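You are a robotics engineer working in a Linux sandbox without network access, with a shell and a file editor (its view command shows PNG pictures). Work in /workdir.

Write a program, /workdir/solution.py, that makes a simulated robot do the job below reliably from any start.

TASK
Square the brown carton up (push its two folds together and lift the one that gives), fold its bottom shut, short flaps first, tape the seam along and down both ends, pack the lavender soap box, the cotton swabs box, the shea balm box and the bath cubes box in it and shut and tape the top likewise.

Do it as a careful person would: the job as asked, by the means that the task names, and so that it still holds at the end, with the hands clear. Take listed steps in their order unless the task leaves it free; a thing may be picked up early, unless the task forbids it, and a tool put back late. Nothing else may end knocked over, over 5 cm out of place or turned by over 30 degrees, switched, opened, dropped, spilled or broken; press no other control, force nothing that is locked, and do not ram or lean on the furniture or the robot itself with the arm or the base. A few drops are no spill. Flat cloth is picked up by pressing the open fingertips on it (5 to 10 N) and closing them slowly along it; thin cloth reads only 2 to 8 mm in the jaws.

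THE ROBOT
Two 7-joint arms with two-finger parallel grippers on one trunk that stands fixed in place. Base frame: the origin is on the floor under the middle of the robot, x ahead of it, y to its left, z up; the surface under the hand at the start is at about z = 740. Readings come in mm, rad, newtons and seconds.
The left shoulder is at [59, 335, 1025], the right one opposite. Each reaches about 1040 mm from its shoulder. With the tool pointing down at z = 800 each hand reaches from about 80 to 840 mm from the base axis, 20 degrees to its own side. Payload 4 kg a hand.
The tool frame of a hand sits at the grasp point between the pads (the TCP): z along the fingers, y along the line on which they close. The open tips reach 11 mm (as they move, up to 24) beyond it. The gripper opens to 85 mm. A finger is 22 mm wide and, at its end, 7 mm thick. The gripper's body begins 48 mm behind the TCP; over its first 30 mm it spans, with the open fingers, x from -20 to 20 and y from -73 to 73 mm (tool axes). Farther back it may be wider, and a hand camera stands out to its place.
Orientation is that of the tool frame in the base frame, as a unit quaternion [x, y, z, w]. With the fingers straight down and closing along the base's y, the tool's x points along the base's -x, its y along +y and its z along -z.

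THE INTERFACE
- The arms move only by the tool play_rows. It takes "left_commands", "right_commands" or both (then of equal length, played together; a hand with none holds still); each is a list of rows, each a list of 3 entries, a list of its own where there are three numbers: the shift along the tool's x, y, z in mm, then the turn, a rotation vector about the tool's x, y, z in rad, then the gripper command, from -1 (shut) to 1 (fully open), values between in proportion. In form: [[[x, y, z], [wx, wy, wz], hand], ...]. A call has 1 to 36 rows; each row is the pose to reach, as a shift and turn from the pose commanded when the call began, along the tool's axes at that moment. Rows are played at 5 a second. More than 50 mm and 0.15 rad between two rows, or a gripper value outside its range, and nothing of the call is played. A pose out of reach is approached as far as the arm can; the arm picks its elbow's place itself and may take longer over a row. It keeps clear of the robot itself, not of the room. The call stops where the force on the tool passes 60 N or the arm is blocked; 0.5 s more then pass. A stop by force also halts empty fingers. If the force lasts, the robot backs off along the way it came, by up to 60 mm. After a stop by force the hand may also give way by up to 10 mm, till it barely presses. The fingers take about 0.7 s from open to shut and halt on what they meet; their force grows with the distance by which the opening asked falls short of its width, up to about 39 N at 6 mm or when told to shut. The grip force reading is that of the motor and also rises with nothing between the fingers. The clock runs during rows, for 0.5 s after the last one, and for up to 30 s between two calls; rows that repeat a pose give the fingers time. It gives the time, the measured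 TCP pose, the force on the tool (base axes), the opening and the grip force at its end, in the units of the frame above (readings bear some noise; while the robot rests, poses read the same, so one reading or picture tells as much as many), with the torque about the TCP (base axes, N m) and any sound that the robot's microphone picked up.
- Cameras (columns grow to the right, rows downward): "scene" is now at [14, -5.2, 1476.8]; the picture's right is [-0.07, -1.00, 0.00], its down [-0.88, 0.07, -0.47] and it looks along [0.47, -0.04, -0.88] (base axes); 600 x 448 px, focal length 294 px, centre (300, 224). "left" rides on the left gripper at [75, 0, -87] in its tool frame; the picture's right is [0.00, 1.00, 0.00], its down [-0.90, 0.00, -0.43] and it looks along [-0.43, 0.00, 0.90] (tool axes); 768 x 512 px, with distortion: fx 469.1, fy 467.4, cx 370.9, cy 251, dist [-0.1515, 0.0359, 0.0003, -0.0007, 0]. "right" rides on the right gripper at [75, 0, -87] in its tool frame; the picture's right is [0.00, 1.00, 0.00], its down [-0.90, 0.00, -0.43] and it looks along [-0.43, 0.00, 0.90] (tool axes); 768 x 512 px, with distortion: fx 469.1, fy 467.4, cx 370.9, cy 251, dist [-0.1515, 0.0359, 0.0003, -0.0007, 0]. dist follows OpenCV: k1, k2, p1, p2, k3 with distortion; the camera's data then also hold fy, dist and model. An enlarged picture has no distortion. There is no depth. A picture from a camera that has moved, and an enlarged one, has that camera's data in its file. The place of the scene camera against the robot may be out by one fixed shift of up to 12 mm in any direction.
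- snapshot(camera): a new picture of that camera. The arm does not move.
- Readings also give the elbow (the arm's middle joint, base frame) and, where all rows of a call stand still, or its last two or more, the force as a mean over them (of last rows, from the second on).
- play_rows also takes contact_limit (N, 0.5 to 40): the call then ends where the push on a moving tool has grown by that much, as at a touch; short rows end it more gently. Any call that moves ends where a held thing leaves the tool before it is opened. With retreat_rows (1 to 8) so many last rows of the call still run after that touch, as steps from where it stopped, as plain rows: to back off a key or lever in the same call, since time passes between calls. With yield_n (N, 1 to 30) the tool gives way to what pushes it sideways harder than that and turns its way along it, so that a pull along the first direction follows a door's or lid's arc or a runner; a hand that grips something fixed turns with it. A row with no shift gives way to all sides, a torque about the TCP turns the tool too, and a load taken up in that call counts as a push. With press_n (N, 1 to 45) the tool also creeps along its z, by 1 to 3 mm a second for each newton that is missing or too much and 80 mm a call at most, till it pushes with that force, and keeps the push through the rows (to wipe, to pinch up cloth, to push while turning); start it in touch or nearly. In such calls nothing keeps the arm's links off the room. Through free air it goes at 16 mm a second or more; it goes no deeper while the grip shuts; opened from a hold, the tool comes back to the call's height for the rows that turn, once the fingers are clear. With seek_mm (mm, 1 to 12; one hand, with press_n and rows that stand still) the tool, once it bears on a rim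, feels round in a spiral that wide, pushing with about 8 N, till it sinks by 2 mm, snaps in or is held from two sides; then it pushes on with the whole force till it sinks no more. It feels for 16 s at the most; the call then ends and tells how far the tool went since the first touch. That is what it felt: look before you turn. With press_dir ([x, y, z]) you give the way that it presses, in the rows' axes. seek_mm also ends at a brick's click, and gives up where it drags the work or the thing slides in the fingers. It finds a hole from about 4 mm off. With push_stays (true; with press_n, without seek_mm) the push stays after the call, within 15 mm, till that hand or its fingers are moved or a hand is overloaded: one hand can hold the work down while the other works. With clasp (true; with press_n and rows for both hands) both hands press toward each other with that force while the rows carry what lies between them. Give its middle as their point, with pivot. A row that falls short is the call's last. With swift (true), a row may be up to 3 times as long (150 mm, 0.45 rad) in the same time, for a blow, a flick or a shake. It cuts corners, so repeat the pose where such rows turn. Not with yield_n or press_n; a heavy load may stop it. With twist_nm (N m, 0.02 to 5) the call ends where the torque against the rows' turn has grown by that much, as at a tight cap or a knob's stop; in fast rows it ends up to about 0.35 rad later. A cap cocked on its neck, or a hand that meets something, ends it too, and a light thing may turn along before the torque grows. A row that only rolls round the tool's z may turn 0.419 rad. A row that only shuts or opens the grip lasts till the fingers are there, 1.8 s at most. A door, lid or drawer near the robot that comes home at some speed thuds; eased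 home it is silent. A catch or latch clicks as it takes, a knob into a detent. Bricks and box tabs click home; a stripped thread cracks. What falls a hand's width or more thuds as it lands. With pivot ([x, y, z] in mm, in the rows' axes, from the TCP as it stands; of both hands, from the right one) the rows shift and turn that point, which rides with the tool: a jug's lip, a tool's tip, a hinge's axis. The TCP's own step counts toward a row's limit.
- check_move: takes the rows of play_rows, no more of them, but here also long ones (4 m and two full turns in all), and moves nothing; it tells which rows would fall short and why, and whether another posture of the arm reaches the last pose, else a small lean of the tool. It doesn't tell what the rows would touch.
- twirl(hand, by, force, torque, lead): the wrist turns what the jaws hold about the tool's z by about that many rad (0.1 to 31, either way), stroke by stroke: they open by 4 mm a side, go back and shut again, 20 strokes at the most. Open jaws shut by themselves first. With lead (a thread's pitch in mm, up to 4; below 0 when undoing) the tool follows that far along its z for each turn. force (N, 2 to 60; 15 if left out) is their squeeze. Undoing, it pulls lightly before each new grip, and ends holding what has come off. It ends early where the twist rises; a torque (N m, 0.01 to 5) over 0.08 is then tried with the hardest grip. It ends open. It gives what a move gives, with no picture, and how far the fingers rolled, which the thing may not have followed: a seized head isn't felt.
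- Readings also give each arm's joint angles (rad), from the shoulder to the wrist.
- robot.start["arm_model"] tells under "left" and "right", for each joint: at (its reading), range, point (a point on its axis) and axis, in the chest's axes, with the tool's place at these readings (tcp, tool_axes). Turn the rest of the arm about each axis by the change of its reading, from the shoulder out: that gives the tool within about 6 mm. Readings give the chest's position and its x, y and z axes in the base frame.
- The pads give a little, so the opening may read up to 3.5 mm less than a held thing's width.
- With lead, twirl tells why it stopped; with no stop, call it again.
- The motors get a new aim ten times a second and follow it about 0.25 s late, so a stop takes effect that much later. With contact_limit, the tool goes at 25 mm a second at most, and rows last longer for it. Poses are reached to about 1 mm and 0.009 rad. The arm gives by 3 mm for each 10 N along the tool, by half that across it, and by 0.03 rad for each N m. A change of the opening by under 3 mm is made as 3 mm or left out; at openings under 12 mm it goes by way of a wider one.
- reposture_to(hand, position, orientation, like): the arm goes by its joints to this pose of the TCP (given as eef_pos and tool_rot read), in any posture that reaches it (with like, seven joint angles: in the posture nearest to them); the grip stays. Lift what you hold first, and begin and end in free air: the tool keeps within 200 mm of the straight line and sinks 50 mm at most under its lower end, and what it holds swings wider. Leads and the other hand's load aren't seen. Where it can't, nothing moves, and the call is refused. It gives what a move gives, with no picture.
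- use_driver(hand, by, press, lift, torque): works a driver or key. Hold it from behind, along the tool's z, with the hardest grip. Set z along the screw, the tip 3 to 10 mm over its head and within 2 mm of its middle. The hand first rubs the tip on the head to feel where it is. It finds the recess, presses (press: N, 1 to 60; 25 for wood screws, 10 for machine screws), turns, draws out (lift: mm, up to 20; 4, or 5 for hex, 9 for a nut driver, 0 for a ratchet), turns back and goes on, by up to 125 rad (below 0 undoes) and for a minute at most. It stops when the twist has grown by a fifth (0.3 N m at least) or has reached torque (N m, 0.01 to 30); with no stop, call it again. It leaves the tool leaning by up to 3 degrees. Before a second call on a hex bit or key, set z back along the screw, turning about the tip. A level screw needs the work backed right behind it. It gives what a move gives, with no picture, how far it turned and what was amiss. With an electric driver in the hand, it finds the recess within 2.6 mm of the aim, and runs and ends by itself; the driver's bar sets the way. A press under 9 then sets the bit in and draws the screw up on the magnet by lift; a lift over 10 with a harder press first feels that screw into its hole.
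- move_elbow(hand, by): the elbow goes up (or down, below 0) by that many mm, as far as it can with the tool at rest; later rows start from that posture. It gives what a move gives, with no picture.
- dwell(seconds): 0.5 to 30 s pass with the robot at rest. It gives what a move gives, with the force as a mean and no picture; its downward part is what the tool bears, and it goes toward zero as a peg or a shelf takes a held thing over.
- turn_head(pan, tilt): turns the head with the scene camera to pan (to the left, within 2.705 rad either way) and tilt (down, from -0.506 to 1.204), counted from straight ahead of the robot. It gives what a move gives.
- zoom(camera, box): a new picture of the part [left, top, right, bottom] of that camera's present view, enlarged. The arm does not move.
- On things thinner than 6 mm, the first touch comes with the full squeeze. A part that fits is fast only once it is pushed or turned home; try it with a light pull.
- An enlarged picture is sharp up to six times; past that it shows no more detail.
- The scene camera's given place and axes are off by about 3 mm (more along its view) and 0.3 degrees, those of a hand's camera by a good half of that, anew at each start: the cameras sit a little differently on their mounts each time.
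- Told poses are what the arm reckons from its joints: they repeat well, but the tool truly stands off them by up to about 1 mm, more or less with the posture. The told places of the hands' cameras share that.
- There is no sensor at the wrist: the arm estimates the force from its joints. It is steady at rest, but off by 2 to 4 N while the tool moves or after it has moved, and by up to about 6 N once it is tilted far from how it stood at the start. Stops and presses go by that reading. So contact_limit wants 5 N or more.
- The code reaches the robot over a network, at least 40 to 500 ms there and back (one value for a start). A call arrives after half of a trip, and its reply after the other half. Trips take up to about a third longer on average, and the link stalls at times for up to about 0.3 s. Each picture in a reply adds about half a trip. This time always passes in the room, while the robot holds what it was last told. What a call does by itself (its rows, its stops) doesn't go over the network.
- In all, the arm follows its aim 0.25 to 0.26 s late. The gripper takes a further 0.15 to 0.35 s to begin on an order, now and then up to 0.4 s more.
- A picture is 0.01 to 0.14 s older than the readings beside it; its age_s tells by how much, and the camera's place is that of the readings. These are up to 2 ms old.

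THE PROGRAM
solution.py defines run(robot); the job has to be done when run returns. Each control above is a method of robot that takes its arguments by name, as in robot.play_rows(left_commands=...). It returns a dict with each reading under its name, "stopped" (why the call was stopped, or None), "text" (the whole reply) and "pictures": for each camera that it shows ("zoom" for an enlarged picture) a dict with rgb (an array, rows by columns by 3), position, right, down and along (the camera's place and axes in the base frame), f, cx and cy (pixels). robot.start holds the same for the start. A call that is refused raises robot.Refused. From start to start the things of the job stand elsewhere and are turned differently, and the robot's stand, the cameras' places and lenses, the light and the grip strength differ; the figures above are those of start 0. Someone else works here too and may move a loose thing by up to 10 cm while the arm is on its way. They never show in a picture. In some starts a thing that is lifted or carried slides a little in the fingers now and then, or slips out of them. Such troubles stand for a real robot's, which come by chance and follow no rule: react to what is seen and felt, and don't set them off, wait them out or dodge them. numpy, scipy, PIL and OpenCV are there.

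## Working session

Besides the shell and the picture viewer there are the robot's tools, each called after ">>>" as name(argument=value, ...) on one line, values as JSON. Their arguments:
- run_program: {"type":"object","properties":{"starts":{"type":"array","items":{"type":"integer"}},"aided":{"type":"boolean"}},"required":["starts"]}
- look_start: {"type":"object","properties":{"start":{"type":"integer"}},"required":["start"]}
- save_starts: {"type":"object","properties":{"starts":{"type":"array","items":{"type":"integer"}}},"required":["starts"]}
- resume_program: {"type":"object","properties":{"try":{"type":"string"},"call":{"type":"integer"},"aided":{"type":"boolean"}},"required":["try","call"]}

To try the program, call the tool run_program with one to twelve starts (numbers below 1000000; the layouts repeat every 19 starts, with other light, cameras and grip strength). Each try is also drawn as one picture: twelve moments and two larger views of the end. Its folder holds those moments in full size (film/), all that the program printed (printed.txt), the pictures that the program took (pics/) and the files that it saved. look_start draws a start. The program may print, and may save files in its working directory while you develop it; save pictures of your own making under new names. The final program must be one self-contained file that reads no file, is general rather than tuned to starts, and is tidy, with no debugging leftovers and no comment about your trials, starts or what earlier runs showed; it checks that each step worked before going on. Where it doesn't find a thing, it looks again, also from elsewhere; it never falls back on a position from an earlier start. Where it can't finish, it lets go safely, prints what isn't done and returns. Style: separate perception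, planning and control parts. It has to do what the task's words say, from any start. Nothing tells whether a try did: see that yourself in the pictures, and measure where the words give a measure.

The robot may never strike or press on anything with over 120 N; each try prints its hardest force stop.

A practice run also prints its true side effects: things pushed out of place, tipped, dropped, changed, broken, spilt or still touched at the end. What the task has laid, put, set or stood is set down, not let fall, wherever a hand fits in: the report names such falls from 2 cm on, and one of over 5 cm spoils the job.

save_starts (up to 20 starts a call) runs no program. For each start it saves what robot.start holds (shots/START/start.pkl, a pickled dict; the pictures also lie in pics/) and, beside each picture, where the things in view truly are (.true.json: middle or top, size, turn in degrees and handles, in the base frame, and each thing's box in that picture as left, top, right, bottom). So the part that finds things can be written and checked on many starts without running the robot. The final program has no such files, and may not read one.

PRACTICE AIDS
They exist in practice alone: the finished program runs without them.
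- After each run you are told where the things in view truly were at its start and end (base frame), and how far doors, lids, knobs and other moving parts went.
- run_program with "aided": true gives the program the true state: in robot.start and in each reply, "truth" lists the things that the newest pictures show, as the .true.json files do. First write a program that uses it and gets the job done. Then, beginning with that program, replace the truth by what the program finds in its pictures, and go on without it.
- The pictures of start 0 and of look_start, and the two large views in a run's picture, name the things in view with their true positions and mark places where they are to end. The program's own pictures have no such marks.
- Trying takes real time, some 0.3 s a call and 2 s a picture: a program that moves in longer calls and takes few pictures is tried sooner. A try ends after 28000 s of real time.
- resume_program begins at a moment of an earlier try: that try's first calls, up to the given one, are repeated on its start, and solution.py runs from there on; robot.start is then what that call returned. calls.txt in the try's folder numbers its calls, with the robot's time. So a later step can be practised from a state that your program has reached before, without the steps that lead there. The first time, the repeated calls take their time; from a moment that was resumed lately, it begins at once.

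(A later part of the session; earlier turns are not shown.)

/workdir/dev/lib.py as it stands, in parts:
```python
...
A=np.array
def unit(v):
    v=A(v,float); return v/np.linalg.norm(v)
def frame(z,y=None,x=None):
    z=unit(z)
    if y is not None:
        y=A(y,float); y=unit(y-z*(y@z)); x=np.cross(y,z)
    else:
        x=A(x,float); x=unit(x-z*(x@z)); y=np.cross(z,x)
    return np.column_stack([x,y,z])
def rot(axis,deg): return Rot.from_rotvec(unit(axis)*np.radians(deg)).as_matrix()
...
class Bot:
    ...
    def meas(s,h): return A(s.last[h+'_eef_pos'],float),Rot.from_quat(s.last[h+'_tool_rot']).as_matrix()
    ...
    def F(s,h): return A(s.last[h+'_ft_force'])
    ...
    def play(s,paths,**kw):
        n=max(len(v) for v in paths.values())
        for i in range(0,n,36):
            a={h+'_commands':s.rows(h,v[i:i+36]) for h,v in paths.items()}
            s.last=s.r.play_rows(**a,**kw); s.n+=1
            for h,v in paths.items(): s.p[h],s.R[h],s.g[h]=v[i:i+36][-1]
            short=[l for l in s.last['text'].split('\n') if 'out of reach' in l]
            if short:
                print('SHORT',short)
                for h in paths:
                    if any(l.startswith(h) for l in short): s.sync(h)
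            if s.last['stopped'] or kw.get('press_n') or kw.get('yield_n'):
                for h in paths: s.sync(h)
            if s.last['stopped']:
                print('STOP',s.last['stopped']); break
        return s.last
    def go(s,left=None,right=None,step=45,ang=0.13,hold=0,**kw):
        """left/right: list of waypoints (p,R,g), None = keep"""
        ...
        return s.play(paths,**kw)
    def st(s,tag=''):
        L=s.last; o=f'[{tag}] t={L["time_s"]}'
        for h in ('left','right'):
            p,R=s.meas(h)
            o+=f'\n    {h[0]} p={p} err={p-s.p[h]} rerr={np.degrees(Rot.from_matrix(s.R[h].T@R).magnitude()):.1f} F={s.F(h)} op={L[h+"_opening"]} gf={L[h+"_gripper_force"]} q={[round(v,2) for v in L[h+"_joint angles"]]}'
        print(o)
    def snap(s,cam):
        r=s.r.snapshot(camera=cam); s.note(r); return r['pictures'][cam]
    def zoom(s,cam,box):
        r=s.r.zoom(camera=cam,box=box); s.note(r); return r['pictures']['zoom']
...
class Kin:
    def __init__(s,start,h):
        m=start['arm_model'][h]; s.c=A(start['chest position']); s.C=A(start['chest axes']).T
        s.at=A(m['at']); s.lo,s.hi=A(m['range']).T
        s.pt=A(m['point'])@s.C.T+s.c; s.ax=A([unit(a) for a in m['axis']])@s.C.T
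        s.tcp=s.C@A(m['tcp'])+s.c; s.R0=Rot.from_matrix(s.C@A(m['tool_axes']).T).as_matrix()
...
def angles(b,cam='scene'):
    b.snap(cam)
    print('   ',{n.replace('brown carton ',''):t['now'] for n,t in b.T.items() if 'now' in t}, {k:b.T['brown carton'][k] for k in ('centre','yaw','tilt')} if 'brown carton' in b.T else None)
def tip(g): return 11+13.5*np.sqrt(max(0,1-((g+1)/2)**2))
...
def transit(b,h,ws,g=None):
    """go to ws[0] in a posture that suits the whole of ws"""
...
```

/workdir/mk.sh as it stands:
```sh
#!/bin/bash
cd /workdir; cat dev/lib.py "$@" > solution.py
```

```bash
cd /workdir; head -14 runs/006_start0/calls.txt; python3 - <<'E'
s=open('dev/lib.py').read()
s=s.replace('''        L=s.last; o=f'[{tag}] t={L["time_s"]}'
        for h in ('left','right'):
            p,R=s.meas(h)
            o+=f'\\n    {h[0]} p={p} err={p-s.p[h]} rerr={np.degrees(Rot.from_matrix(s.R[h].T@R).magnitude()):.1f} F={s.F(h)} op={L[h+"_opening"]} gf={L[h+"_gripper_force"]} q={[round(v,2) for v in L[h+"_joint angles"]]}'
''','''        L=s.last; o=f'[{tag}] {L["time_s"]}'
        for h in hs:
            h={'l':'left','r':'right'}[h]
            p,R=s.meas(h); re=np.degrees(Rot.from_matrix(s.R[h].T@R).magnitude())
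            f=lambda v,d=1:','.join(f'{x:.{d}f}' for x in v)
            o+=f' |{h[0]} {f(p,0)} e {f(p-s.p[h])} F {f(s.F(h))}'+(f' re{re:.0f}' if re>1.5 else '')+(f' op {L[h+"_opening"]} {L[h+"_gripper_force"]}' if L[h+"_gripper_force"]>3 else '')+(f' q {f(L[h+"_joint angles"])}' if q else '')
''').replace("def st(s,tag=''):","def st(s,tag='',hs='lr',q=False):").replace("print('STOP',s.last['stopped']); break","print('STOP',s.last['stopped'].split(';')[0][:110]); break")
s=s.replace('''    print('   ',{n.replace('brown carton ',''):t['now'] for n,t in b.T.items() if 'now' in t}, {k:b.T['brown carton'][k] for k in ('centre','yaw','tilt')} if 'brown carton' in b.T else None)''',
'''    d={''.join(x[0] for x in n.split()[2:]).replace('ff','f').upper():int(t['now']) for n,t in b.T.items() if 'now' in t}
    print('    ',' '.join(f'{k}={v}' for k,v in sorted(d.items(),key=lambda kv:kv[0][1:]+kv[0])), [b.T['brown carton'][k] for k in ('centre','yaw','tilt')] if 'brown carton' in b.T else None)''')
open('dev/lib.py','w').write(s)
E
cat > dev/e3.py <<'E'
def run(robot):
    b=Bot(robot)
    a=np.radians(-95)
    u=A([np.cos(a),np.sin(a),0]); w=np.cross(Z,u)
    for i in range(9):
        b.go(left=(b.p['left']+2*u,),right=(b.p['right']-2*u+Z*0.3,),step=3,hold=3); b.st(i); angles(b)
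        if abs(b.F('right')[1])>48: break
E
./mk.sh dev/e3.py
```

```text
1 9.9 s reposture_to
2 11.4 s play_rows
3 24.3 s reposture_to
4 25.7 s play_rows
5 27.1 s play_rows
6 29.0 s play_rows
7 29.9 s play_rows
8 31.8 s play_rows
9 32.7 s play_rows
10 34.3 s play_rows
11 36.0 s play_rows
12 37.2 s play_rows
13 38.5 s play_rows
14 39.7 s play_rows
```

>>> resume_program(try="runs/006_start0", call=15, aided=true)

```text
start 0: the program ran to its end; ended at 56 s after 18 calls; force stops 0; side effects: care carton is still touched; care carton right is still touched; care carton back is still touched; care carton left is still touched; picture: runs/007_start0/film.png
truly, at the start (base frame, mm): brown carton middle [529.0, -145.0, 742.0], turned -95.0 degrees; lavender soap box middle [592.0, 80.0, 761.0], turned 34.0 degrees; brown carton inside top [484.0, -141.0, 818.0], turned -95.0 degrees; cotton swabs box middle [592.0, 238.0, 764.0], turned 34.0 degrees; shea balm box middle [666.0, 131.0, 764.0], turned 34.0 degrees; bath cubes box middle [518.0, 187.0, 762.0], turned 34.0 degrees; grey goods tray middle [592.0, 159.0, 746.0], turned 34.0 degrees; brown carton left wall middle [532.0, -110.0, 748.0], turned to 2.0 degrees (shut 90.0, open 0.0); brown carton back wall middle [515.0, -294.0, 751.0], turned to 178.0 degrees (shut 90.0, open 0.0); brown carton front bottom flap middle [440.0, -136.0, 742.0], turned to 0.0 degrees (shut 90.0, open 0.0); brown carton left bottom flap middle [448.0, -102.0, 748.0], turned to 0.0 degrees (shut 90.0, open 0.0); brown carton back bottom flap middle [426.0, -286.0, 751.0], turned to 0.0 degrees (shut 90.0, open 0.0); brown carton front top flap middle [617.0, -153.0, 742.0], turned to 0.0 degrees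 (shut 90.0, open 0.0); brown carton left top flap middle [617.0, -118.0, 748.0], turned to 0.0 degrees (shut 90.0, open 0.0); brown carton back top flap middle [603.0, -303.0, 751.0], turned to 0.0 degrees (shut 90.0, open 0.0); carton leaflet middle [877.0, -251.0, 873.0], turned -92.0 degrees
truly, at the end (base frame, mm): brown carton middle [530.0, -143.0, 742.0], turned -96.0 degrees; lavender soap box middle [593.0, 80.0, 761.0], turned 35.0 degrees; brown carton inside top [486.0, -138.0, 818.0], turned -96.0 degrees; cotton swabs box middle [593.0, 239.0, 764.0], turned 35.0 degrees; shea balm box middle [667.0, 132.0, 764.0], turned 35.0 degrees; bath cubes box middle [519.0, 187.0, 762.0], turned 35.0 degrees; brown carton left wall middle [534.0, -108.0, 749.0], turned to 2.9 degrees (shut 90.0, open 0.0); brown carton right wall middle [512.0, -327.0, 746.0], turned to 2.9 degrees (shut 90.0, open 0.0); brown carton left top flap middle [619.0, -116.0, 749.0], turned to 0.0 degrees (shut 90.0, open 0.0); brown carton right top flap middle [596.0, -335.0, 746.0], turned to -0.0 degrees (shut 90.0, open 0.0); brown carton back wall middle [515.0, -292.0, 753.0], turned to 177.1 degrees (shut 90.0, open 0.0); brown carton left bottom flap middle [450.0, -99.0, 749.0], turned to 0.0 degrees (shut 90.0, open 0.0); brown carton right bottom flap middle [427.0, -318.0, 746.0], turned to -0.0 degrees (shut 90.0, open 0.0); brown carton back top flap middle [604.0, -301.0, 753.0], turned to 0.0 degrees (shut 90.0, open 0.0); brown carton front top flap middle [619.0, -151.0, 742.0], turned to 0.0 degrees (shut 90.0, open 0.0); brown carton back bottom flap middle [427.0, -283.0, 753.0], turned to 0.0 degrees (shut 90.0, open 0.0)
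truly, parts that move: brown carton left wall turns from 90 (shut) to 0 (open) degrees: 2 at the start, 2 to 3 on the way, 2.9 at the end; brown carton back wall turns from 90 (shut) to 0 (open) degrees: 178 at the start, 177 to 178 on the way, 177.1 at the end; brown carton front bottom flap turns from 90 (shut) to 0 (open) degrees: 0 at the start, 0 to 0 on the way, 0 at the end; brown carton left bottom flap turns from 90 (shut) to 0 (open) degrees: 0 at the start, 0 to 0 on the way, 0 at the end; brown carton back bottom flap turns from 90 (shut) to 0 (open) degrees: 0 at the start, 0 to 0 on the way, 0 at the end; brown carton front top flap turns from 90 (shut) to 0 (open) degrees: 0 at the start, 0 to 0 on the way, 0 at the end; brown carton left top flap turns from 90 (shut) to 0 (open) degrees: 0 at the start, 0 to 0 on the way, 0 at the end; brown carton back top flap turns from 90 (shut) to 0 (open) degrees: 0 at the start, 0 to 0 on the way, 0 at the end
[0] 42.4 |l 541,-22,760 e 0.7,2.3,0.0 F -0.9,7.6,1.2 |r 506,-412,760 e 0.0,-1.6,-0.3 F -0.3,-9.0,0.0
     BBF=0 FBF=0 LBF=0 BTF=0 FTF=0 LTF=0 BW=178 LW=2 [[529.0, -143.0, 742.0], -95.0, 0]
[1] 44.0 |l 541,-23,760 e 0.8,4.1,0.0 F -0.7,11.4,2.2 |r 506,-412,760 e -0.4,-3.6,-0.4 F -0.5,-12.2,0.2
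     BBF=0 FBF=0 LBF=0 BTF=0 FTF=0 LTF=0 BW=178 LW=2 [[529.0, -142.0, 742.0], -95.0, 0]
[2] 45.7 |l 542,-23,761 e 1.1,6.0,0.2 F -1.0,14.2,3.1 |r 506,-412,760 e -0.4,-5.7,-0.5 F -0.5,-13.8,0.0
     BBF=0 FBF=0 LBF=0 BTF=0 FTF=0 LTF=0 BW=178 LW=2 [[529.0, -143.0, 742.0], -95.0, 0]
[3] 47.3 |l 542,-23,761 e 1.5,7.7,0.2 F -1.4,17.1,3.8 |r 506,-412,761 e -0.8,-7.7,-0.5 F -0.9,-18.0,0.3
     BBF=0 FBF=0 LBF=0 BTF=0 FTF=0 LTF=0 BW=178 LW=2 [[529.0, -143.0, 742.0], -95.0, 0]
[4] 49.0 |l 542,-23,760 e 2.2,9.8,-0.1 F -1.6,18.5,4.1 |r 506,-412,761 e -1.0,-9.5,-0.3 F -1.3,-20.7,0.2
     BBF=0 FBF=0 LBF=0 BTF=0 FTF=0 LTF=0 BW=178 LW=2 [[530.0, -142.0, 742.0], -96.0, 0]
[5] 50.6 |l 543,-23,761 e 3.1,11.7,0.2 F -1.6,21.9,4.8 |r 506,-412,762 e -0.9,-11.4,-0.2 F -1.1,-22.2,0.1
     BBF=0 FBF=0 LBF=0 BTF=0 FTF=0 LTF=0 BW=178 LW=2 [[530.0, -142.0, 742.0], -96.0, 0]
[6] 52.3 |l 543,-23,761 e 3.7,13.5,0.2 F -2.1,24.8,5.6 |r 506,-412,762 e -1.1,-13.1,0.3 F -1.1,-25.1,0.4
     BBF=0 FBF=0 LBF=0 BTF=0 FTF=0 LTF=0 BW=177 LW=2 [[530.0, -143.0, 742.0], -96.0, 0]
[7] 54.0 |l 544,-23,761 e 4.0,15.4,0.2 F -1.8,27.4,6.1 re2 |r 505,-412,763 e -1.6,-15.1,0.3 F -1.5,-27.6,0.6
     BBF=0 FBF=0 LBF=0 BTF=0 FTF=0 LTF=0 BW=177 LW=3 [[530.0, -143.0, 742.0], -96.0, 0]
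[8] 55.6 |l 544,-24,760 e 4.3,17.2,-0.1 F -2.0,29.0,6.6 re2 |r 505,-412,762 e -1.9,-17.0,-0.2 F -1.5,-30.4,1.2
     BBF=0 FBF=0 LBF=0 BTF=0 FTF=0 LTF=0 BW=177 LW=2 [[530.0, -143.0, 742.0], -96.0, 0]
```

```bash
cd /workdir; tail -3 runs/007_start0/calls.txt; cat > dev/e3.py <<'E'
def run(robot):
    b=Bot(robot)
    a=np.radians(-95)
    u=A([np.cos(a),np.sin(a),0]); w=np.cross(Z,u)
    b.p['left']+=A([-4.3,-17.2,0.1]); b.p['right']+=A([1.9,17,0.2])
    b.R['left']=frame(-Z,x=-u); b.R['right']=frame(-Z,x=u); b.g={'left':.5,'right':.5}
    for dz,du in [(2,0),(3,0),(4,0),(5,0),(6,0),(8,0),(10,0),(10,0),(10,0),(10,3),(10,5)]:
        b.go(right=(b.p['right']-du*u+Z*dz,),step=2,hold=2); b.st(dz); angles(b)
E
./mk.sh dev/e3.py
```

```text
31 54.1 s snapshot
32 55.6 s play_rows
33 55.8 s snapshot
```

>>> resume_program(try="runs/007_start0", call=32, aided=true)

```text
start 0: the program ran to its end; ended at 78 s after 22 calls; force stops 0; side effects: care carton right is still touched; care carton left is still touched; picture: runs/008_start0/film.png
truly, at the start (base frame, mm): brown carton middle [529.0, -145.0, 742.0], turned -95.0 degrees; lavender soap box middle [592.0, 80.0, 761.0], turned 34.0 degrees; brown carton inside top [484.0, -141.0, 818.0], turned -95.0 degrees; cotton swabs box middle [592.0, 238.0, 764.0], turned 34.0 degrees; shea balm box middle [666.0, 131.0, 764.0], turned 34.0 degrees; bath cubes box middle [518.0, 187.0, 762.0], turned 34.0 degrees; grey goods tray middle [592.0, 159.0, 746.0], turned 34.0 degrees; brown carton left wall middle [532.0, -110.0, 748.0], turned to 2.0 degrees (shut 90.0, open 0.0); brown carton back wall middle [515.0, -294.0, 751.0], turned to 178.0 degrees (shut 90.0, open 0.0); brown carton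 front bottom flap middle [440.0, -136.0, 742.0], turned to 0.0 degrees (shut 90.0, open 0.0); brown carton left bottom flap middle [448.0, -102.0, 748.0], turned to 0.0 degrees (shut 90.0, open 0.0); brown carton back bottom flap middle [426.0, -286.0, 751.0], turned to 0.0 degrees (shut 90.0, open 0.0); brown carton front top flap middle [617.0, -153.0, 742.0], turned to 0.0 degrees (shut 90.0, open 0.0); brown carton left top flap middle [617.0, -118.0, 748.0], turned to 0.0 degrees (shut 90.0, open 0.0); brown carton back top flap middle [603.0, -303.0, 751.0], turned to 0.0 degrees (shut 90.0, open 0.0); carton leaflet middle [877.0, -251.0, 873.0], turned -92.0 degrees
truly, at the end (base frame, mm): brown carton middle [530.0, -151.0, 742.0], turned -96.0 degrees; lavender soap box middle [593.0, 80.0, 761.0], turned 35.0 degrees; brown carton inside top [486.0, -146.0, 818.0], turned -96.0 degrees; cotton swabs box middle [593.0, 239.0, 764.0], turned 35.0 degrees; shea balm box middle [667.0, 132.0, 764.0], turned 35.0 degrees; bath cubes box middle [519.0, 187.0, 762.0], turned 35.0 degrees; brown carton left wall middle [535.0, -100.0, 790.0], turned to 36.4 degrees (shut 90.0, open 0.0); brown carton right wall middle [513.0, -321.0, 787.0], turned to 36.4 degrees (shut 90.0, open 0.0); brown carton left top flap middle [619.0, -109.0, 790.0], turned to 0.0 degrees (shut 90.0, open 0.0); brown carton left bottom flap middle [450.0, -92.0, 790.0], turned to 0.0 degrees (shut 90.0, open 0.0); brown carton back wall middle [518.0, -271.0, 835.0], turned to 143.7 degrees (shut 90.0, open 0.0); brown carton right top flap middle [598.0, -330.0, 787.0], turned to -0.0 degrees (shut 90.0, open 0.0); brown carton right bottom flap middle [429.0, -313.0, 787.0], turned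 to -0.0 degrees (shut 90.0, open 0.0); brown carton back top flap middle [606.0, -280.0, 835.0], turned to 0.0 degrees (shut 90.0, open 0.0); brown carton front top flap middle [618.0, -159.0, 742.0], turned to 0.0 degrees (shut 90.0, open 0.0); brown carton front bottom flap middle [442.0, -142.0, 742.0], turned to 0.0 degrees (shut 90.0, open 0.0)
truly, parts that move: brown carton left wall turns from 90 (shut) to 0 (open) degrees: 2 at the start, 2 to 36.4 on the way, 36.4 at the end; brown carton back wall turns from 90 (shut) to 0 (open) degrees: 178 at the start, 143.7 to 178 on the way, 143.7 at the end; brown carton front bottom flap turns from 90 (shut) to 0 (open) degrees: 0 at the start, 0 to 0 on the way, 0 at the end; brown carton left bottom flap turns from 90 (shut) to 0 (open) degrees: 0 at the start, 0 to 0 on the way, 0 at the end; brown carton back bottom flap turns from 90 (shut) to 0 (open) degrees: 0 at the start, 0 to 0 on the way, 0 at the end; brown carton front top flap turns from 90 (shut) to 0 (open) degrees: 0 at the start, 0 to 0 on the way, 0 at the end; brown carton left top flap turns from 90 (shut) to 0 (open) degrees: 0 at the start, 0 to 0 on the way, 0 at the end; brown carton back top flap turns from 90 (shut) to 0 (open) degrees: 0 at the start, 0 to 0 on the way, 0 at the end
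[2] 56.9 |l 544,-23,760 e 4.5,17.2,-0.1 F -2.4,30.4,6.9 re2 |r 505,-412,765 e -2.1,-17.1,0.2 F -1.1,-30.4,0.7 re2
     BBF=0 LBF=0 RBF=0 BTF=0 FTF=0 LTF=0 RTF=0 BW=176 LW=3 RW=3 [[530.0, -143.0, 742.0], -96.0, 0]
[3] 58.5 |l 544,-23,760 e 4.6,17.2,-0.1 F -2.0,30.3,6.7 re2 |r 505,-411,768 e -1.8,-16.7,0.3 F -1.5,-30.3,1.5 re2
     BBF=0 LBF=0 RBF=0 BTF=0 FTF=0 LTF=0 RTF=0 BW=175 LW=5 RW=5 [[531.0, -143.0, 742.0], -96.0, 0]
[4] 60.1 |l 544,-23,760 e 4.7,17.2,-0.1 F -1.8,30.2,6.8 re2 |r 505,-411,772 e -1.7,-16.4,0.6 F -1.7,-29.9,1.1 re2
     BBF=0 LBF=0 RBF=0 BTF=0 FTF=0 LTF=0 RTF=0 BW=173 LW=6 RW=6 [[531.0, -143.0, 742.0], -96.0, 0]
[5] 62.0 |l 544,-23,760 e 4.8,17.2,-0.1 F -1.8,30.2,6.7 re2 |r 506,-410,778 e -1.6,-15.7,1.3 F -1.0,-28.5,1.5 re2
     BBF=0 LBF=0 RBF=0 BTF=0 FTF=0 LTF=0 RTF=0 BW=171 LW=8 RW=8 [[531.0, -143.0, 742.0], -96.0, 0]
[6] 63.8 |l 544,-23,760 e 4.8,17.3,0.0 F -1.7,30.2,6.4 re2 |r 506,-409,784 e -1.4,-14.9,1.1 F -0.3,-27.4,1.5 re2
     BBF=0 LBF=0 RBF=0 BTF=0 FTF=0 LTF=0 RTF=0 BW=169 LW=11 RW=11 [[531.0, -143.0, 742.0], -96.0, 0]
[8] 65.9 |l 545,-24,760 e 5.3,16.7,0.1 F -0.3,28.4,5.8 re2 |r 506,-409,792 e -1.3,-14.1,1.5 F 0.2,-26.0,3.4 re2
     BBF=0 LBF=0 RBF=0 BTF=0 FTF=0 LTF=0 RTF=0 BW=165 LW=14 RW=14 [[531.0, -144.0, 742.0], -96.0, 0]
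[10] 68.1 |l 544,-24,760 e 4.9,16.1,-0.3 F 0.0,27.1,5.4 re2 |r 507,-407,803 e -0.3,-12.2,2.2 F 0.1,-23.0,3.7
     FBF=0 LBF=0 RBF=0 BTF=0 FTF=0 LTF=0 RTF=0 BW=161 LW=18 RW=18 [[531.0, -145.0, 742.0], -96.0, 0]
[10] 70.3 |l 544,-26,760 e 4.9,14.5,-0.1 F 0.3,25.3,4.4 |r 507,-405,813 e -0.1,-10.2,2.0 F 0.1,-20.8,4.1
     FBF=0 LBF=0 RBF=0 BTF=0 FTF=0 LTF=0 RTF=0 BW=157 LW=22 RW=22 [[531.0, -146.0, 742.0], -96.0, 0]
[10] 72.6 |l 544,-28,760 e 4.3,12.4,-0.4 F 0.4,22.1,2.7 |r 507,-403,823 e -0.2,-8.1,2.3 F -0.2,-17.9,5.8
     FBF=0 LBF=0 RBF=0 BTF=0 FTF=0 LTF=0 RTF=0 BW=152 LW=27 RW=27 [[531.0, -148.0, 742.0], -96.0, 0]
[10] 75.0 |l 543,-29,760 e 3.8,11.2,-0.3 F 0.2,20.4,2.5 |r 507,-399,834 e -0.4,-7.6,2.8 F 1.8,-16.5,6.1
     FBF=0 LBF=0 RBF=0 BTF=0 FTF=0 LTF=0 RTF=0 BW=148 LW=31 RW=31 [[530.0, -150.0, 742.0], -96.0, 0]
[10] 77.5 |l 543,-30,760 e 3.6,10.8,-0.4 F 0.0,19.7,2.2 |r 508,-393,844 e -0.2,-6.7,3.3 F 1.0,-16.6,8.0
     FBF=0 LBF=0 RBF=0 BTF=0 FTF=0 LTF=0 RTF=0 BW=143 LW=36 RW=36 [[530.0, -151.0, 742.0], -96.0, 0]
```

```bash
cd /workdir; tail -2 runs/008_start0/calls.txt; cat > dev/e3.py <<'E'
def run(robot):
    b=Bot(robot)
    a=np.radians(-96)
    u=A([np.cos(a),np.sin(a),0]); w=np.cross(Z,u)
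    b.R['left']=frame(-Z,x=-u); b.R['right']=frame(-Z,x=u); b.g={'left':.5,'right':.5}
    pr=b.p['right'].copy(); t0=np.radians(36.4)
    b.go(left=(b.p['left']+3*u,)); pl=b.p['left'].copy()
    def arc(th,s=0): return pr+150*((np.cos(np.radians(th))-np.cos(t0))*u+(np.sin(np.radians(th))-np.sin(t0))*Z)+s*u
    def sweep(t1,t2,s=0): b.go(right=[(arc(t,s),) for t in np.linspace(t1,t2,int(abs(t2-t1)/3)+2)],hold=3)
    sweep(36,65); b.st(65); angles(b)
    sweep(65,36); b.go(right=(b.p['right']+15*u,)); b.st('rel'); angles(b)
    robot.dwell(seconds=10); angles(b)
    b.go(right=(arc(36),))
    sweep(36,60)
    tp=pl-Z*18
    R=rot(w,-25)@b.R['left']; print(R[:,2],u)
    b.go(left=(tp+50*u+Z*3-R[:,2]*18,R),right=(arc(60,50),),step=8,hold=2); b.st('shift'); angles(b)
    sweep(60,80,50); b.st(80); angles(b)
    sweep(80,95,50); b.st(95); angles(b)
    sweep(95,60,50); b.go(right=(b.p['right']+25*u,)); b.st('rel'); angles(b)
    robot.dwell(seconds=10); angles(b)
E
./mk.sh dev/e3.py
```

```text
53 77.5 s play_rows
54 77.7 s snapshot
```

>>> resume_program(try="runs/008_start0", call=53, aided=true)

```text
start 0: the program ran to its end; ended at 127 s after 21 calls; force stops 0; side effects: care carton right is still touched; care carton left is still touched; picture: runs/009_start0/film.png
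truly, at the start (base frame, mm): brown carton middle [529.0, -145.0, 742.0], turned -95.0 degrees; lavender soap box middle [592.0, 80.0, 761.0], turned 34.0 degrees; brown carton inside top [484.0, -141.0, 818.0], turned -95.0 degrees; cotton swabs box middle [592.0, 238.0, 764.0], turned 34.0 degrees; shea balm box middle [666.0, 131.0, 764.0], turned 34.0 degrees; bath cubes box middle [518.0, 187.0, 762.0], turned 34.0 degrees; grey goods tray middle [592.0, 159.0, 746.0], turned 34.0 degrees; brown carton left wall middle [532.0, -110.0, 748.0], turned to 2.0 degrees (shut 90.0, open 0.0); brown carton back wall middle [515.0, -294.0, 751.0], turned to 178.0 degrees (shut 90.0, open 0.0); brown carton front bottom flap middle [440.0, -136.0, 742.0], turned to 0.0 degrees (shut 90.0, open 0.0); brown carton left bottom flap middle [448.0, -102.0, 748.0], turned to 0.0 degrees (shut 90.0, open 0.0); brown carton back bottom flap middle [426.0, -286.0, 751.0], turned to 0.0 degrees (shut 90.0, open 0.0); brown carton front top flap middle [617.0, -153.0, 742.0], turned to 0.0 degrees (shut 90.0, open 0.0); brown carton left top flap middle [617.0, -118.0, 748.0], turned to 0.0 degrees (shut 90.0, open 0.0); brown carton back top flap middle [603.0, -303.0, 751.0], turned to 0.0 degrees (shut 90.0, open 0.0); carton leaflet middle [877.0, -251.0, 873.0], turned -92.0 degrees
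truly, at the end (base frame, mm): brown carton middle [523.0, -214.0, 742.0], turned -95.0 degrees; lavender soap box middle [593.0, 80.0, 761.0], turned 35.0 degrees; cotton swabs box middle [593.0, 239.0, 764.0], turned 35.0 degrees; shea balm box middle [667.0, 132.0, 764.0], turned 35.0 degrees; bath cubes box middle [519.0, 187.0, 762.0], turned 35.0 degrees; brown carton left wall middle [529.0, -141.0, 809.0], turned to 59.2 degrees (shut 90.0, open 0.0); brown carton right wall middle [509.0, -364.0, 807.0], turned to 59.2 degrees (shut 90.0, open 0.0); brown carton left top flap middle [614.0, -149.0, 809.0], turned to 0.0 degrees (shut 90.0, open 0.0); brown carton left bottom flap middle [444.0, -134.0, 809.0], turned to 0.0 degrees (shut 90.0, open 0.0); brown carton right bottom flap middle [425.0, -356.0, 807.0], turned to -0.1 degrees (shut 90.0, open 0.0); brown carton right top flap middle [594.0, -371.0, 807.0], turned to -0.1 degrees (shut 90.0, open 0.0); brown carton back wall middle [516.0, -291.0, 874.0], turned to 120.8 degrees (shut 90.0, open 0.0); brown carton back bottom flap middle [427.0, -283.0, 874.0], turned to 0.1 degrees (shut 90.0, open 0.0); brown carton back top flap middle [604.0, -298.0, 874.0], turned to 0.1 degrees (shut 90.0, open 0.0); brown carton front top flap middle [611.0, -222.0, 742.0], turned to 0.5 degrees (shut 90.0, open 0.0); brown carton front bottom flap middle [434.0, -207.0, 742.0], turned to 0.1 degrees (shut 90.0, open 0.0)
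truly, parts that move: brown carton left wall turns from 90 (shut) to 0 (open) degrees: 2 at the start, 2 to 93 on the way, 59.2 at the end; brown carton back wall turns from 90 (shut) to 0 (open) degrees: 178 at the start, 87 to 178 on the way, 120.8 at the end; brown carton front bottom flap turns from 90 (shut) to 0 (open) degrees: 0 at the start, 0 to 0.1 on the way, 0.1 at the end; brown carton left bottom flap turns from 90 (shut) to 0 (open) degrees: 0 at the start, 0 to 0 on the way, 0 at the end; brown carton back bottom flap turns from 90 (shut) to 0 (open) degrees: 0 at the start, 0 to 0.1 on the way, 0.1 at the end; brown carton front top flap turns from 90 (shut) to 0 (open) degrees: 0 at the start, 0 to 0.5 on the way, 0.5 at the end; brown carton left top flap turns from 90 (shut) to 0 (open) degrees: 0 at the start, 0 to 0 on the way, 0 at the end; brown carton back top flap turns from 90 (shut) to 0 (open) degrees: 0 at the start, 0 to 0.1 on the way, 0.1 at the end
[65] 82.6 |l 541,-39,761 e -1.4,-5.9,1.4 F -1.1,14.0,3.4 re2 |r 512,-336,888 e -1.7,0.3,-3.3 F 0.2,-15.6,1.9
     BBF=0 FBF=0 LBF=0 RBF=0 BTF=0 FTF=0 LTF=0 RTF=0 BW=111 LW=68 RW=68 [[527.0, -166.0, 748.0], -96.0, 3]
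[rel] 87.2 |l 539,-46,760 e -3.8,-12.8,0.4 F 1.3,3.0,-0.5 |r 506,-400,839 e 0.4,7.9,-3.9 F 0.8,-0.9,1.0
     BBF=0 LBF=0 RBF=0 BTF=0 FTF=0 LTF=0 RTF=0 BW=137 LW=42 RW=42 [[527.0, -167.0, 742.0], -95.0, 0]
     BBF=0 LBF=0 RBF=0 BTF=0 FTF=0 LTF=0 RTF=0 BW=137 LW=42 RW=42 [[526.0, -167.0, 742.0], -95.0, 0]
[-0.  -0.4 -0.9] [-0.1 -1.   0. ]
[shift] 104.8 |l 536,-87,762 e -2.5,-12.3,0.3 F 0.1,2.1,-1.3 |r 507,-389,881 e 0.0,7.6,-3.5 F 1.0,-1.7,0.5
     BBF=0 FBF=0 LBF=0 RBF=0 BTF=0 FTF=0 LTF=0 RTF=0 BW=111 LW=68 RW=68 [[523.0, -216.0, 750.0], -95.0, 2]
[80] 107.9 |l 536,-87,762 e -2.5,-12.4,0.3 F -0.1,1.8,-1.2 |r 512,-340,899 e -0.6,8.1,-3.7 F 0.8,-3.7,1.0
     BBF=0 FBF=0 LBF=0 RBF=0 BTF=0 FTF=0 LTF=0 RTF=0 BW=93 LW=86 RW=86 [[523.0, -217.0, 755.0], -95.0, 4]
[95] 110.8 |l 541,-76,761 e 3.0,-1.1,-0.2 F 0.1,19.5,-0.1 re3 |r 515,-315,901 e -1.6,-5.7,-3.3 F -0.7,-21.8,1.5
     BBF=0 FBF=0 LBF=0 RBF=0 BTF=0 FTF=0 LTF=0 RTF=0 BW=87 LW=93 RW=93 [[526.0, -207.0, 756.0], -96.0, 4]
[rel] 115.7 |l 536,-87,762 e -2.4,-12.1,0.4 F -1.0,1.0,-0.3 |r 505,-414,881 e 0.6,8.2,-3.8 F 0.8,-1.9,-0.4
     BBF=0 FBF=0 LBF=0 RBF=0 BTF=0 FTF=0 LTF=0 RTF=0 BW=120 LW=59 RW=59 [[523.0, -214.0, 742.0], -95.0, 0]
     BBF=0 FBF=0 LBF=0 RBF=0 BTF=0 FTF=0 LTF=0 RTF=0 BW=120 LW=59 RW=59 [[523.0, -214.0, 742.0], -95.0, 0]
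```

```bash
cd /workdir; ls runs/009_start0/pics runs/009_start0/film; python3 - <<'E'
from PIL import Image
import glob
fs=sorted(glob.glob('runs/009_start0/pics/*scene.png'))[-8:]
W=Image.new('RGB',(4*440,2*400))
for i,f in enumerate(fs): W.paste(Image.open(f).crop((240,30,460,230)).resize((440,400),Image.LANCZOS),((i%4)*440,(i//4)*400))
W.save('v/a.png')
E
```

```text
runs/009_start0/film:
00_54s.png
01_60s.png
02_73s.png
03_79s.png
04_87s.png
05_98s.png
06_105s.png
07_105s.png
08_111s.png
09_116s.png
10_127s.png
11_127s.png

runs/009_start0/pics:
071_scene.json
071_scene.png
074_scene.json
074_scene.png
077_scene.json
077_scene.png
082_scene.json
082_scene.png
084_scene.json
084_scene.png
086_scene.json
086_scene.png
089_scene.json
089_scene.png
092_scene.json
092_scene.png
```

View /workdir/v/a.png

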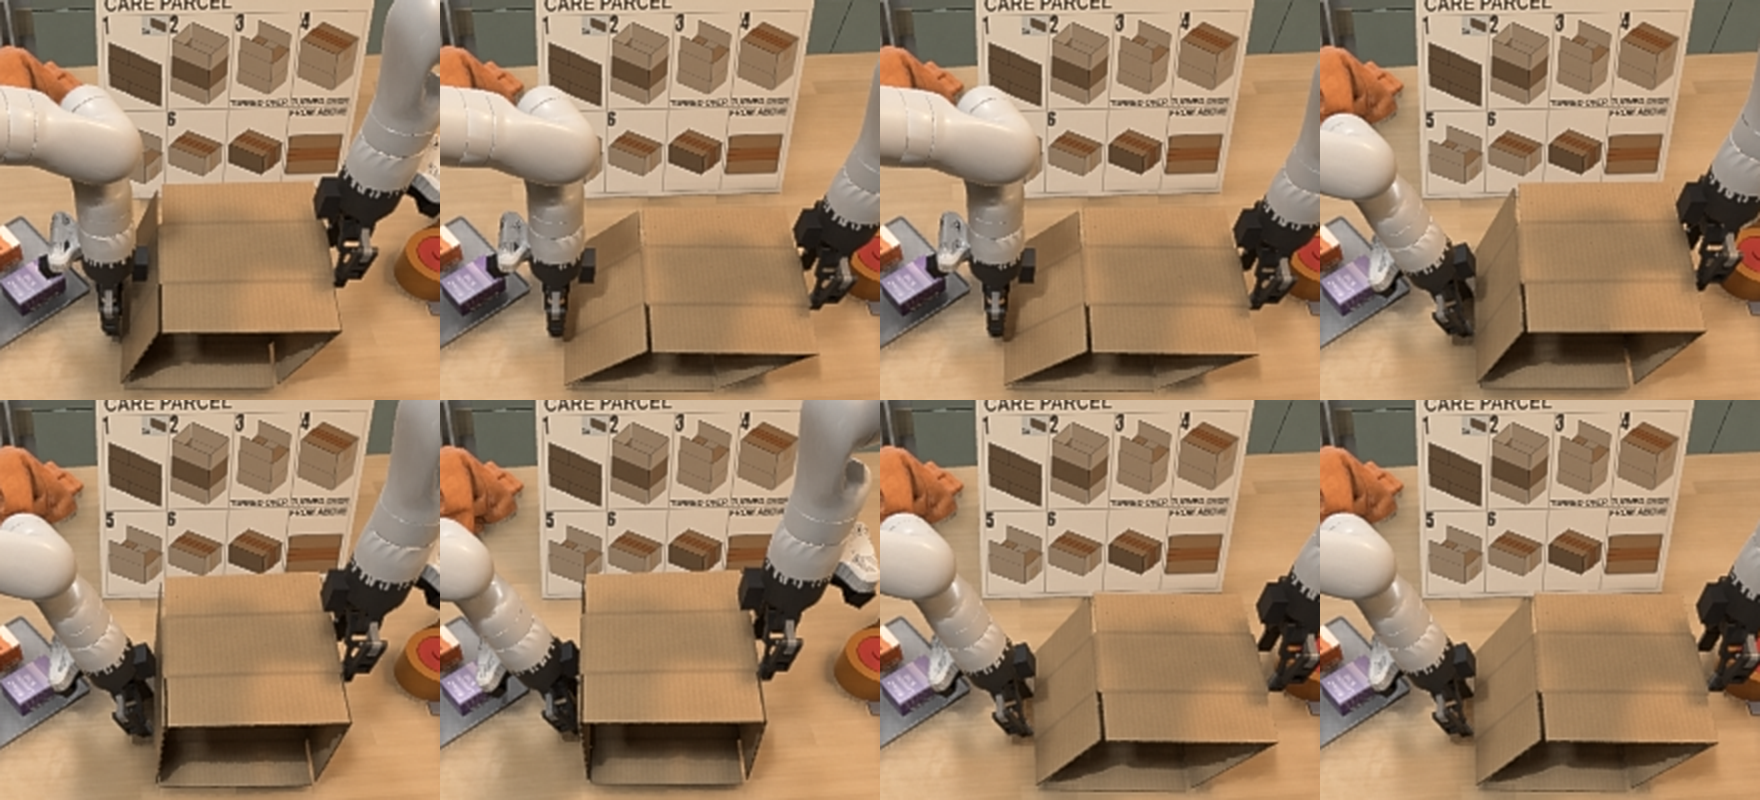

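```bash
cd /workdir; cat >> dev/lib.py <<'E'
def project(pic,P):
    d=A(P,float)-pic['position']; x=d@pic['right']/(d@pic['along']); y=d@pic['down']/(d@pic['along'])
    if pic.get('dist') is not None:
        k1,k2,p1,p2,k3=pic['dist']; r2=x*x+y*y; f=1+k1*r2+k2*r2*r2+k3*r2**3
        x,y=x*f+2*p1*x*y+p2*(r2+2*x*x),y*f+p1*(r2+2*y*y)+2*p2*x*y
    return np.stack([pic['cx']+pic['f']*x,pic['cy']+pic.get('fy',pic['f'])*y],-1)
def ortho(pic,o,ex,ey,xr,yr,res=1.0):
    import cv2
    xs=np.arange(xr[0],xr[1],res); ys=np.arange(yr[0],yr[1],res)
    P=A(o)+xs[None,:,None]*A(ex)+ys[:,None,None]*A(ey)
    uv=project(pic,P).astype(np.float32)
    return cv2.remap(pic['rgb'],uv[...,0]-0.5,uv[...,1]-0.5,cv2.INTER_LINEAR)
def grid(im,xr,yr,res,step=20):
    import cv2
    im=np.ascontiguousarray(im); g=im.copy()
    for x in range(int(np.ceil(xr[0]/step))*step,int(xr[1]),step):
        c=int((x-xr[0])/res); cv2.line(g,(c,0),(c,im.shape[0]),(0,255,255),1)
    for y in range(int(np.ceil(yr[0]/step))*step,int(yr[1]),step):
        c=int((y-yr[0])/res); cv2.line(g,(0,c),(im.shape[1],c),(0,255,255),1)
    im=cv2.addWeighted(im,0.75,g,0.25,0)
    for x in range(int(np.ceil(xr[0]/step))*step,int(xr[1]),step): cv2.putText(im,str(x),(int((x-xr[0])/res)-8,10),0,0.33,(255,255,0))
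    for y in range(int(np.ceil(yr[0]/step))*step,int(yr[1]),step): cv2.putText(im,str(y),(0,int((y-yr[0])/res)+3),0,0.33,(255,255,0))
    return im
def save(im,name):
    from PIL import Image
    Image.fromarray(im).save(name)
def zoom_at(b,P,half,cam='scene',pic=None):
    pic=pic or b.r.start['pictures'][cam]
    c=project(pic,P); r=half*pic['f']/((A(P)-pic['position'])@pic['along']); H,W=pic['rgb'].shape[:2]
    box=[int(max(0,c[0]-r*W/H)),int(max(0,c[1]-r)),int(min(W,c[0]+r*W/H)),int(min(H,c[1]+r))]
    return b.zoom(cam,box)
E
cat > dev/e4.py <<'E'
def run(robot):
    b=Bot(robot); cam=robot.start['pictures']['scene']
    b.go(left=(A([400,450,1100.]),frame(-Z,x=[-1,-1,0])))
    p=A([520,0,980.]); ims=[]
    mid=p-Y*80; d=unit(mid-cam['position'])
    for g,side in ((1,0),(-1,0),(-1,1),(-1,2)):
        zt=unit(Y-d*(Y@d))
        R=frame(zt,x=d) if side==0 else frame(zt,y=-d) if side==1 else frame(zt,x=-d)
        transit(b,'right',[(p,R)],g); b.go(right=(p,R,g),hold=4); b.st(q=True)
        pic=zoom_at(b,mid,150)
        pm,Rm=b.meas('right')
        xr=(-220,40); yr=(-130,130)
        im=ortho(pic,pm,-Rm[:,2]*-1,Rm[:,1] if side!=1 else Rm[:,0],xr,yr,0.36)
        im=(255*(im/255.)**0.6).astype(np.uint8)
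        ims.append(grid(im,xr,yr,0.36))
    save(np.vstack([np.hstack(ims[:2]),np.hstack(ims[2:])]),'/workdir/v/a.png')
E
./mk.sh dev/e4.py
```

```text
(no output)
```

>>> run_program(starts=[0])

```text
start 0: the program ran to its end; ended at 27 s after 14 calls; force stops 0; side effects: none; picture: runs/010_start0/film.png
truly, at the start (base frame, mm): brown carton middle [529.0, -145.0, 742.0], turned -95.0 degrees; lavender soap box middle [592.0, 80.0, 761.0], turned 34.0 degrees; brown carton inside top [484.0, -141.0, 818.0], turned -95.0 degrees; cotton swabs box middle [592.0, 238.0, 764.0], turned 34.0 degrees; shea balm box middle [666.0, 131.0, 764.0], turned 34.0 degrees; bath cubes box middle [518.0, 187.0, 762.0], turned 34.0 degrees; grey goods tray middle [592.0, 159.0, 746.0], turned 34.0 degrees; brown carton left wall middle [532.0, -110.0, 748.0], turned to 2.0 degrees (shut 90.0, open 0.0); brown carton back wall middle [515.0, -294.0, 751.0], turned to 178.0 degrees (shut 90.0, open 0.0); brown carton front bottom flap middle [440.0, -136.0, 742.0], turned to 0.0 degrees (shut 90.0, open 0.0); brown carton left bottom flap middle [448.0, -102.0, 748.0], turned to 0.0 degrees (shut 90.0, open 0.0); brown carton back bottom flap middle [426.0, -286.0, 751.0], turned to 0.0 degrees (shut 90.0, open 0.0); brown carton front top flap middle [617.0, -153.0, 742.0], turned to 0.0 degrees (shut 90.0, open 0.0); brown carton left top flap middle [617.0, -118.0, 748.0], turned to 0.0 degrees (shut 90.0, open 0.0); brown carton back top flap middle [603.0, -303.0, 751.0], turned to 0.0 degrees (shut 90.0, open 0.0); carton leaflet middle [877.0, -251.0, 873.0], turned -92.0 degrees
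truly, at the end (base frame, mm): brown carton middle [529.0, -145.0, 742.0], turned -95.0 degrees; lavender soap box middle [592.0, 80.0, 761.0], turned 34.0 degrees; brown carton inside top [484.0, -141.0, 818.0], turned -95.0 degrees; cotton swabs box middle [592.0, 238.0, 764.0], turned 34.0 degrees; shea balm box middle [666.0, 131.0, 764.0], turned 34.0 degrees; bath cubes box middle [518.0, 187.0, 762.0], turned 34.0 degrees; brown carton left wall middle [532.0, -110.0, 748.0], turned to 2.0 degrees (shut 90.0, open 0.0); brown carton left bottom flap middle [448.0, -102.0, 748.0], turned to 0.0 degrees (shut 90.0, open 0.0); brown carton left top flap middle [617.0, -118.0, 748.0], turned to 0.0 degrees (shut 90.0, open 0.0); brown carton front bottom flap middle [440.0, -136.0, 742.0], turned to 0.0 degrees (shut 90.0, open 0.0); grey goods tray middle [592.0, 159.0, 746.0], turned 34.0 degrees; brown carton front top flap middle [617.0, -153.0, 742.0], turned to 0.0 degrees (shut 90.0, open 0.0); brown carton back wall middle [515.0, -294.0, 751.0], turned to 178.0 degrees (shut 90.0, open 0.0); brown carton back bottom flap middle [426.0, -286.0, 751.0], turned to 0.0 degrees (shut 90.0, open 0.0); brown carton back top flap middle [603.0, -303.0, 751.0], turned to 0.0 degrees (shut 90.0, open 0.0)
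truly, parts that move: brown carton left wall turns from 90 (shut) to 0 (open) degrees: 2 at the start, 2 to 2 on the way, 2 at the end; brown carton back wall turns from 90 (shut) to 0 (open) degrees: 178 at the start, 178 to 178 on the way, 178 at the end; brown carton front bottom flap turns from 90 (shut) to 0 (open) degrees: 0 at the start, 0 to 0 on the way, 0 at the end; brown carton left bottom flap turns from 90 (shut) to 0 (open) degrees: 0 at the start, 0 to 0 on the way, 0 at the end; brown carton back bottom flap turns from 90 (shut) to 0 (open) degrees: 0 at the start, 0 to 0 on the way, 0 at the end; brown carton front top flap turns from 90 (shut) to 0 (open) degrees: 0 at the start, 0 to 0 on the way, 0 at the end; brown carton left top flap turns from 90 (shut) to 0 (open) degrees: 0 at the start, 0 to 0 on the way, 0 at the end; brown carton back top flap turns from 90 (shut) to 0 (open) degrees: 0 at the start, 0 to 0 on the way, 0 at the end
transit right 0.06 1000.0 [-0.5  1.1 -0.9  1.9 -1.3  0.8  0.4]
[] 12.4 |l 401,450,1100 e 0.6,-0.3,-0.2 F 0.0,0.9,-0.9 q -0.7,0.1,-0.4,1.6,0.1,1.5,2.6 |r 520,-0,980 e -0.5,-0.3,0.1 F 0.7,0.0,0.2 q -0.5,1.1,-0.9,1.9,-1.3,0.8,0.4
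transit right 0.02 0.02 [-0.5  1.1 -0.9  1.9 -1.3  0.8  0.4]
[] 16.2 |l 401,450,1100 e 0.6,-0.3,-0.2 F 0.1,0.8,-0.9 q -0.7,0.1,-0.4,1.6,0.1,1.5,2.6 |r 521,0,980 e 0.6,0.3,0.3 F 0.4,-1.0,0.1 op 0.0 30.4 q -0.5,1.1,-0.9,1.9,-1.3,0.8,0.4
transit right 0.03 0.02 [-0.6  1.3 -1.1  1.9 -1.   0.5 -1.4]
[] 21.4 |l 401,450,1100 e 0.6,-0.3,-0.2 F 0.1,0.8,-0.9 q -0.7,0.1,-0.4,1.6,0.1,1.5,2.6 |r 520,-0,980 e 0.3,-0.2,-0.4 F -0.2,-0.2,0.9 op 0.0 31.4 q -0.4,1.0,-0.7,1.9,-1.4,0.9,-1.2
transit right 0.11 0.32 [-0.2  0.9 -0.4  1.9  1.6 -1.2  0.4]
[] 26.7 |l 401,450,1100 e 0.6,-0.3,-0.1 F -0.1,0.8,-1.0 q -0.7,0.1,-0.4,1.6,0.1,1.5,2.6 |r 520,-0,980 e 0.0,-0.2,-0.4 F 1.1,0.0,0.4 op 0.0 31.1 q -0.4,1.0,-0.6,1.9,-1.4,1.0,-2.7
```

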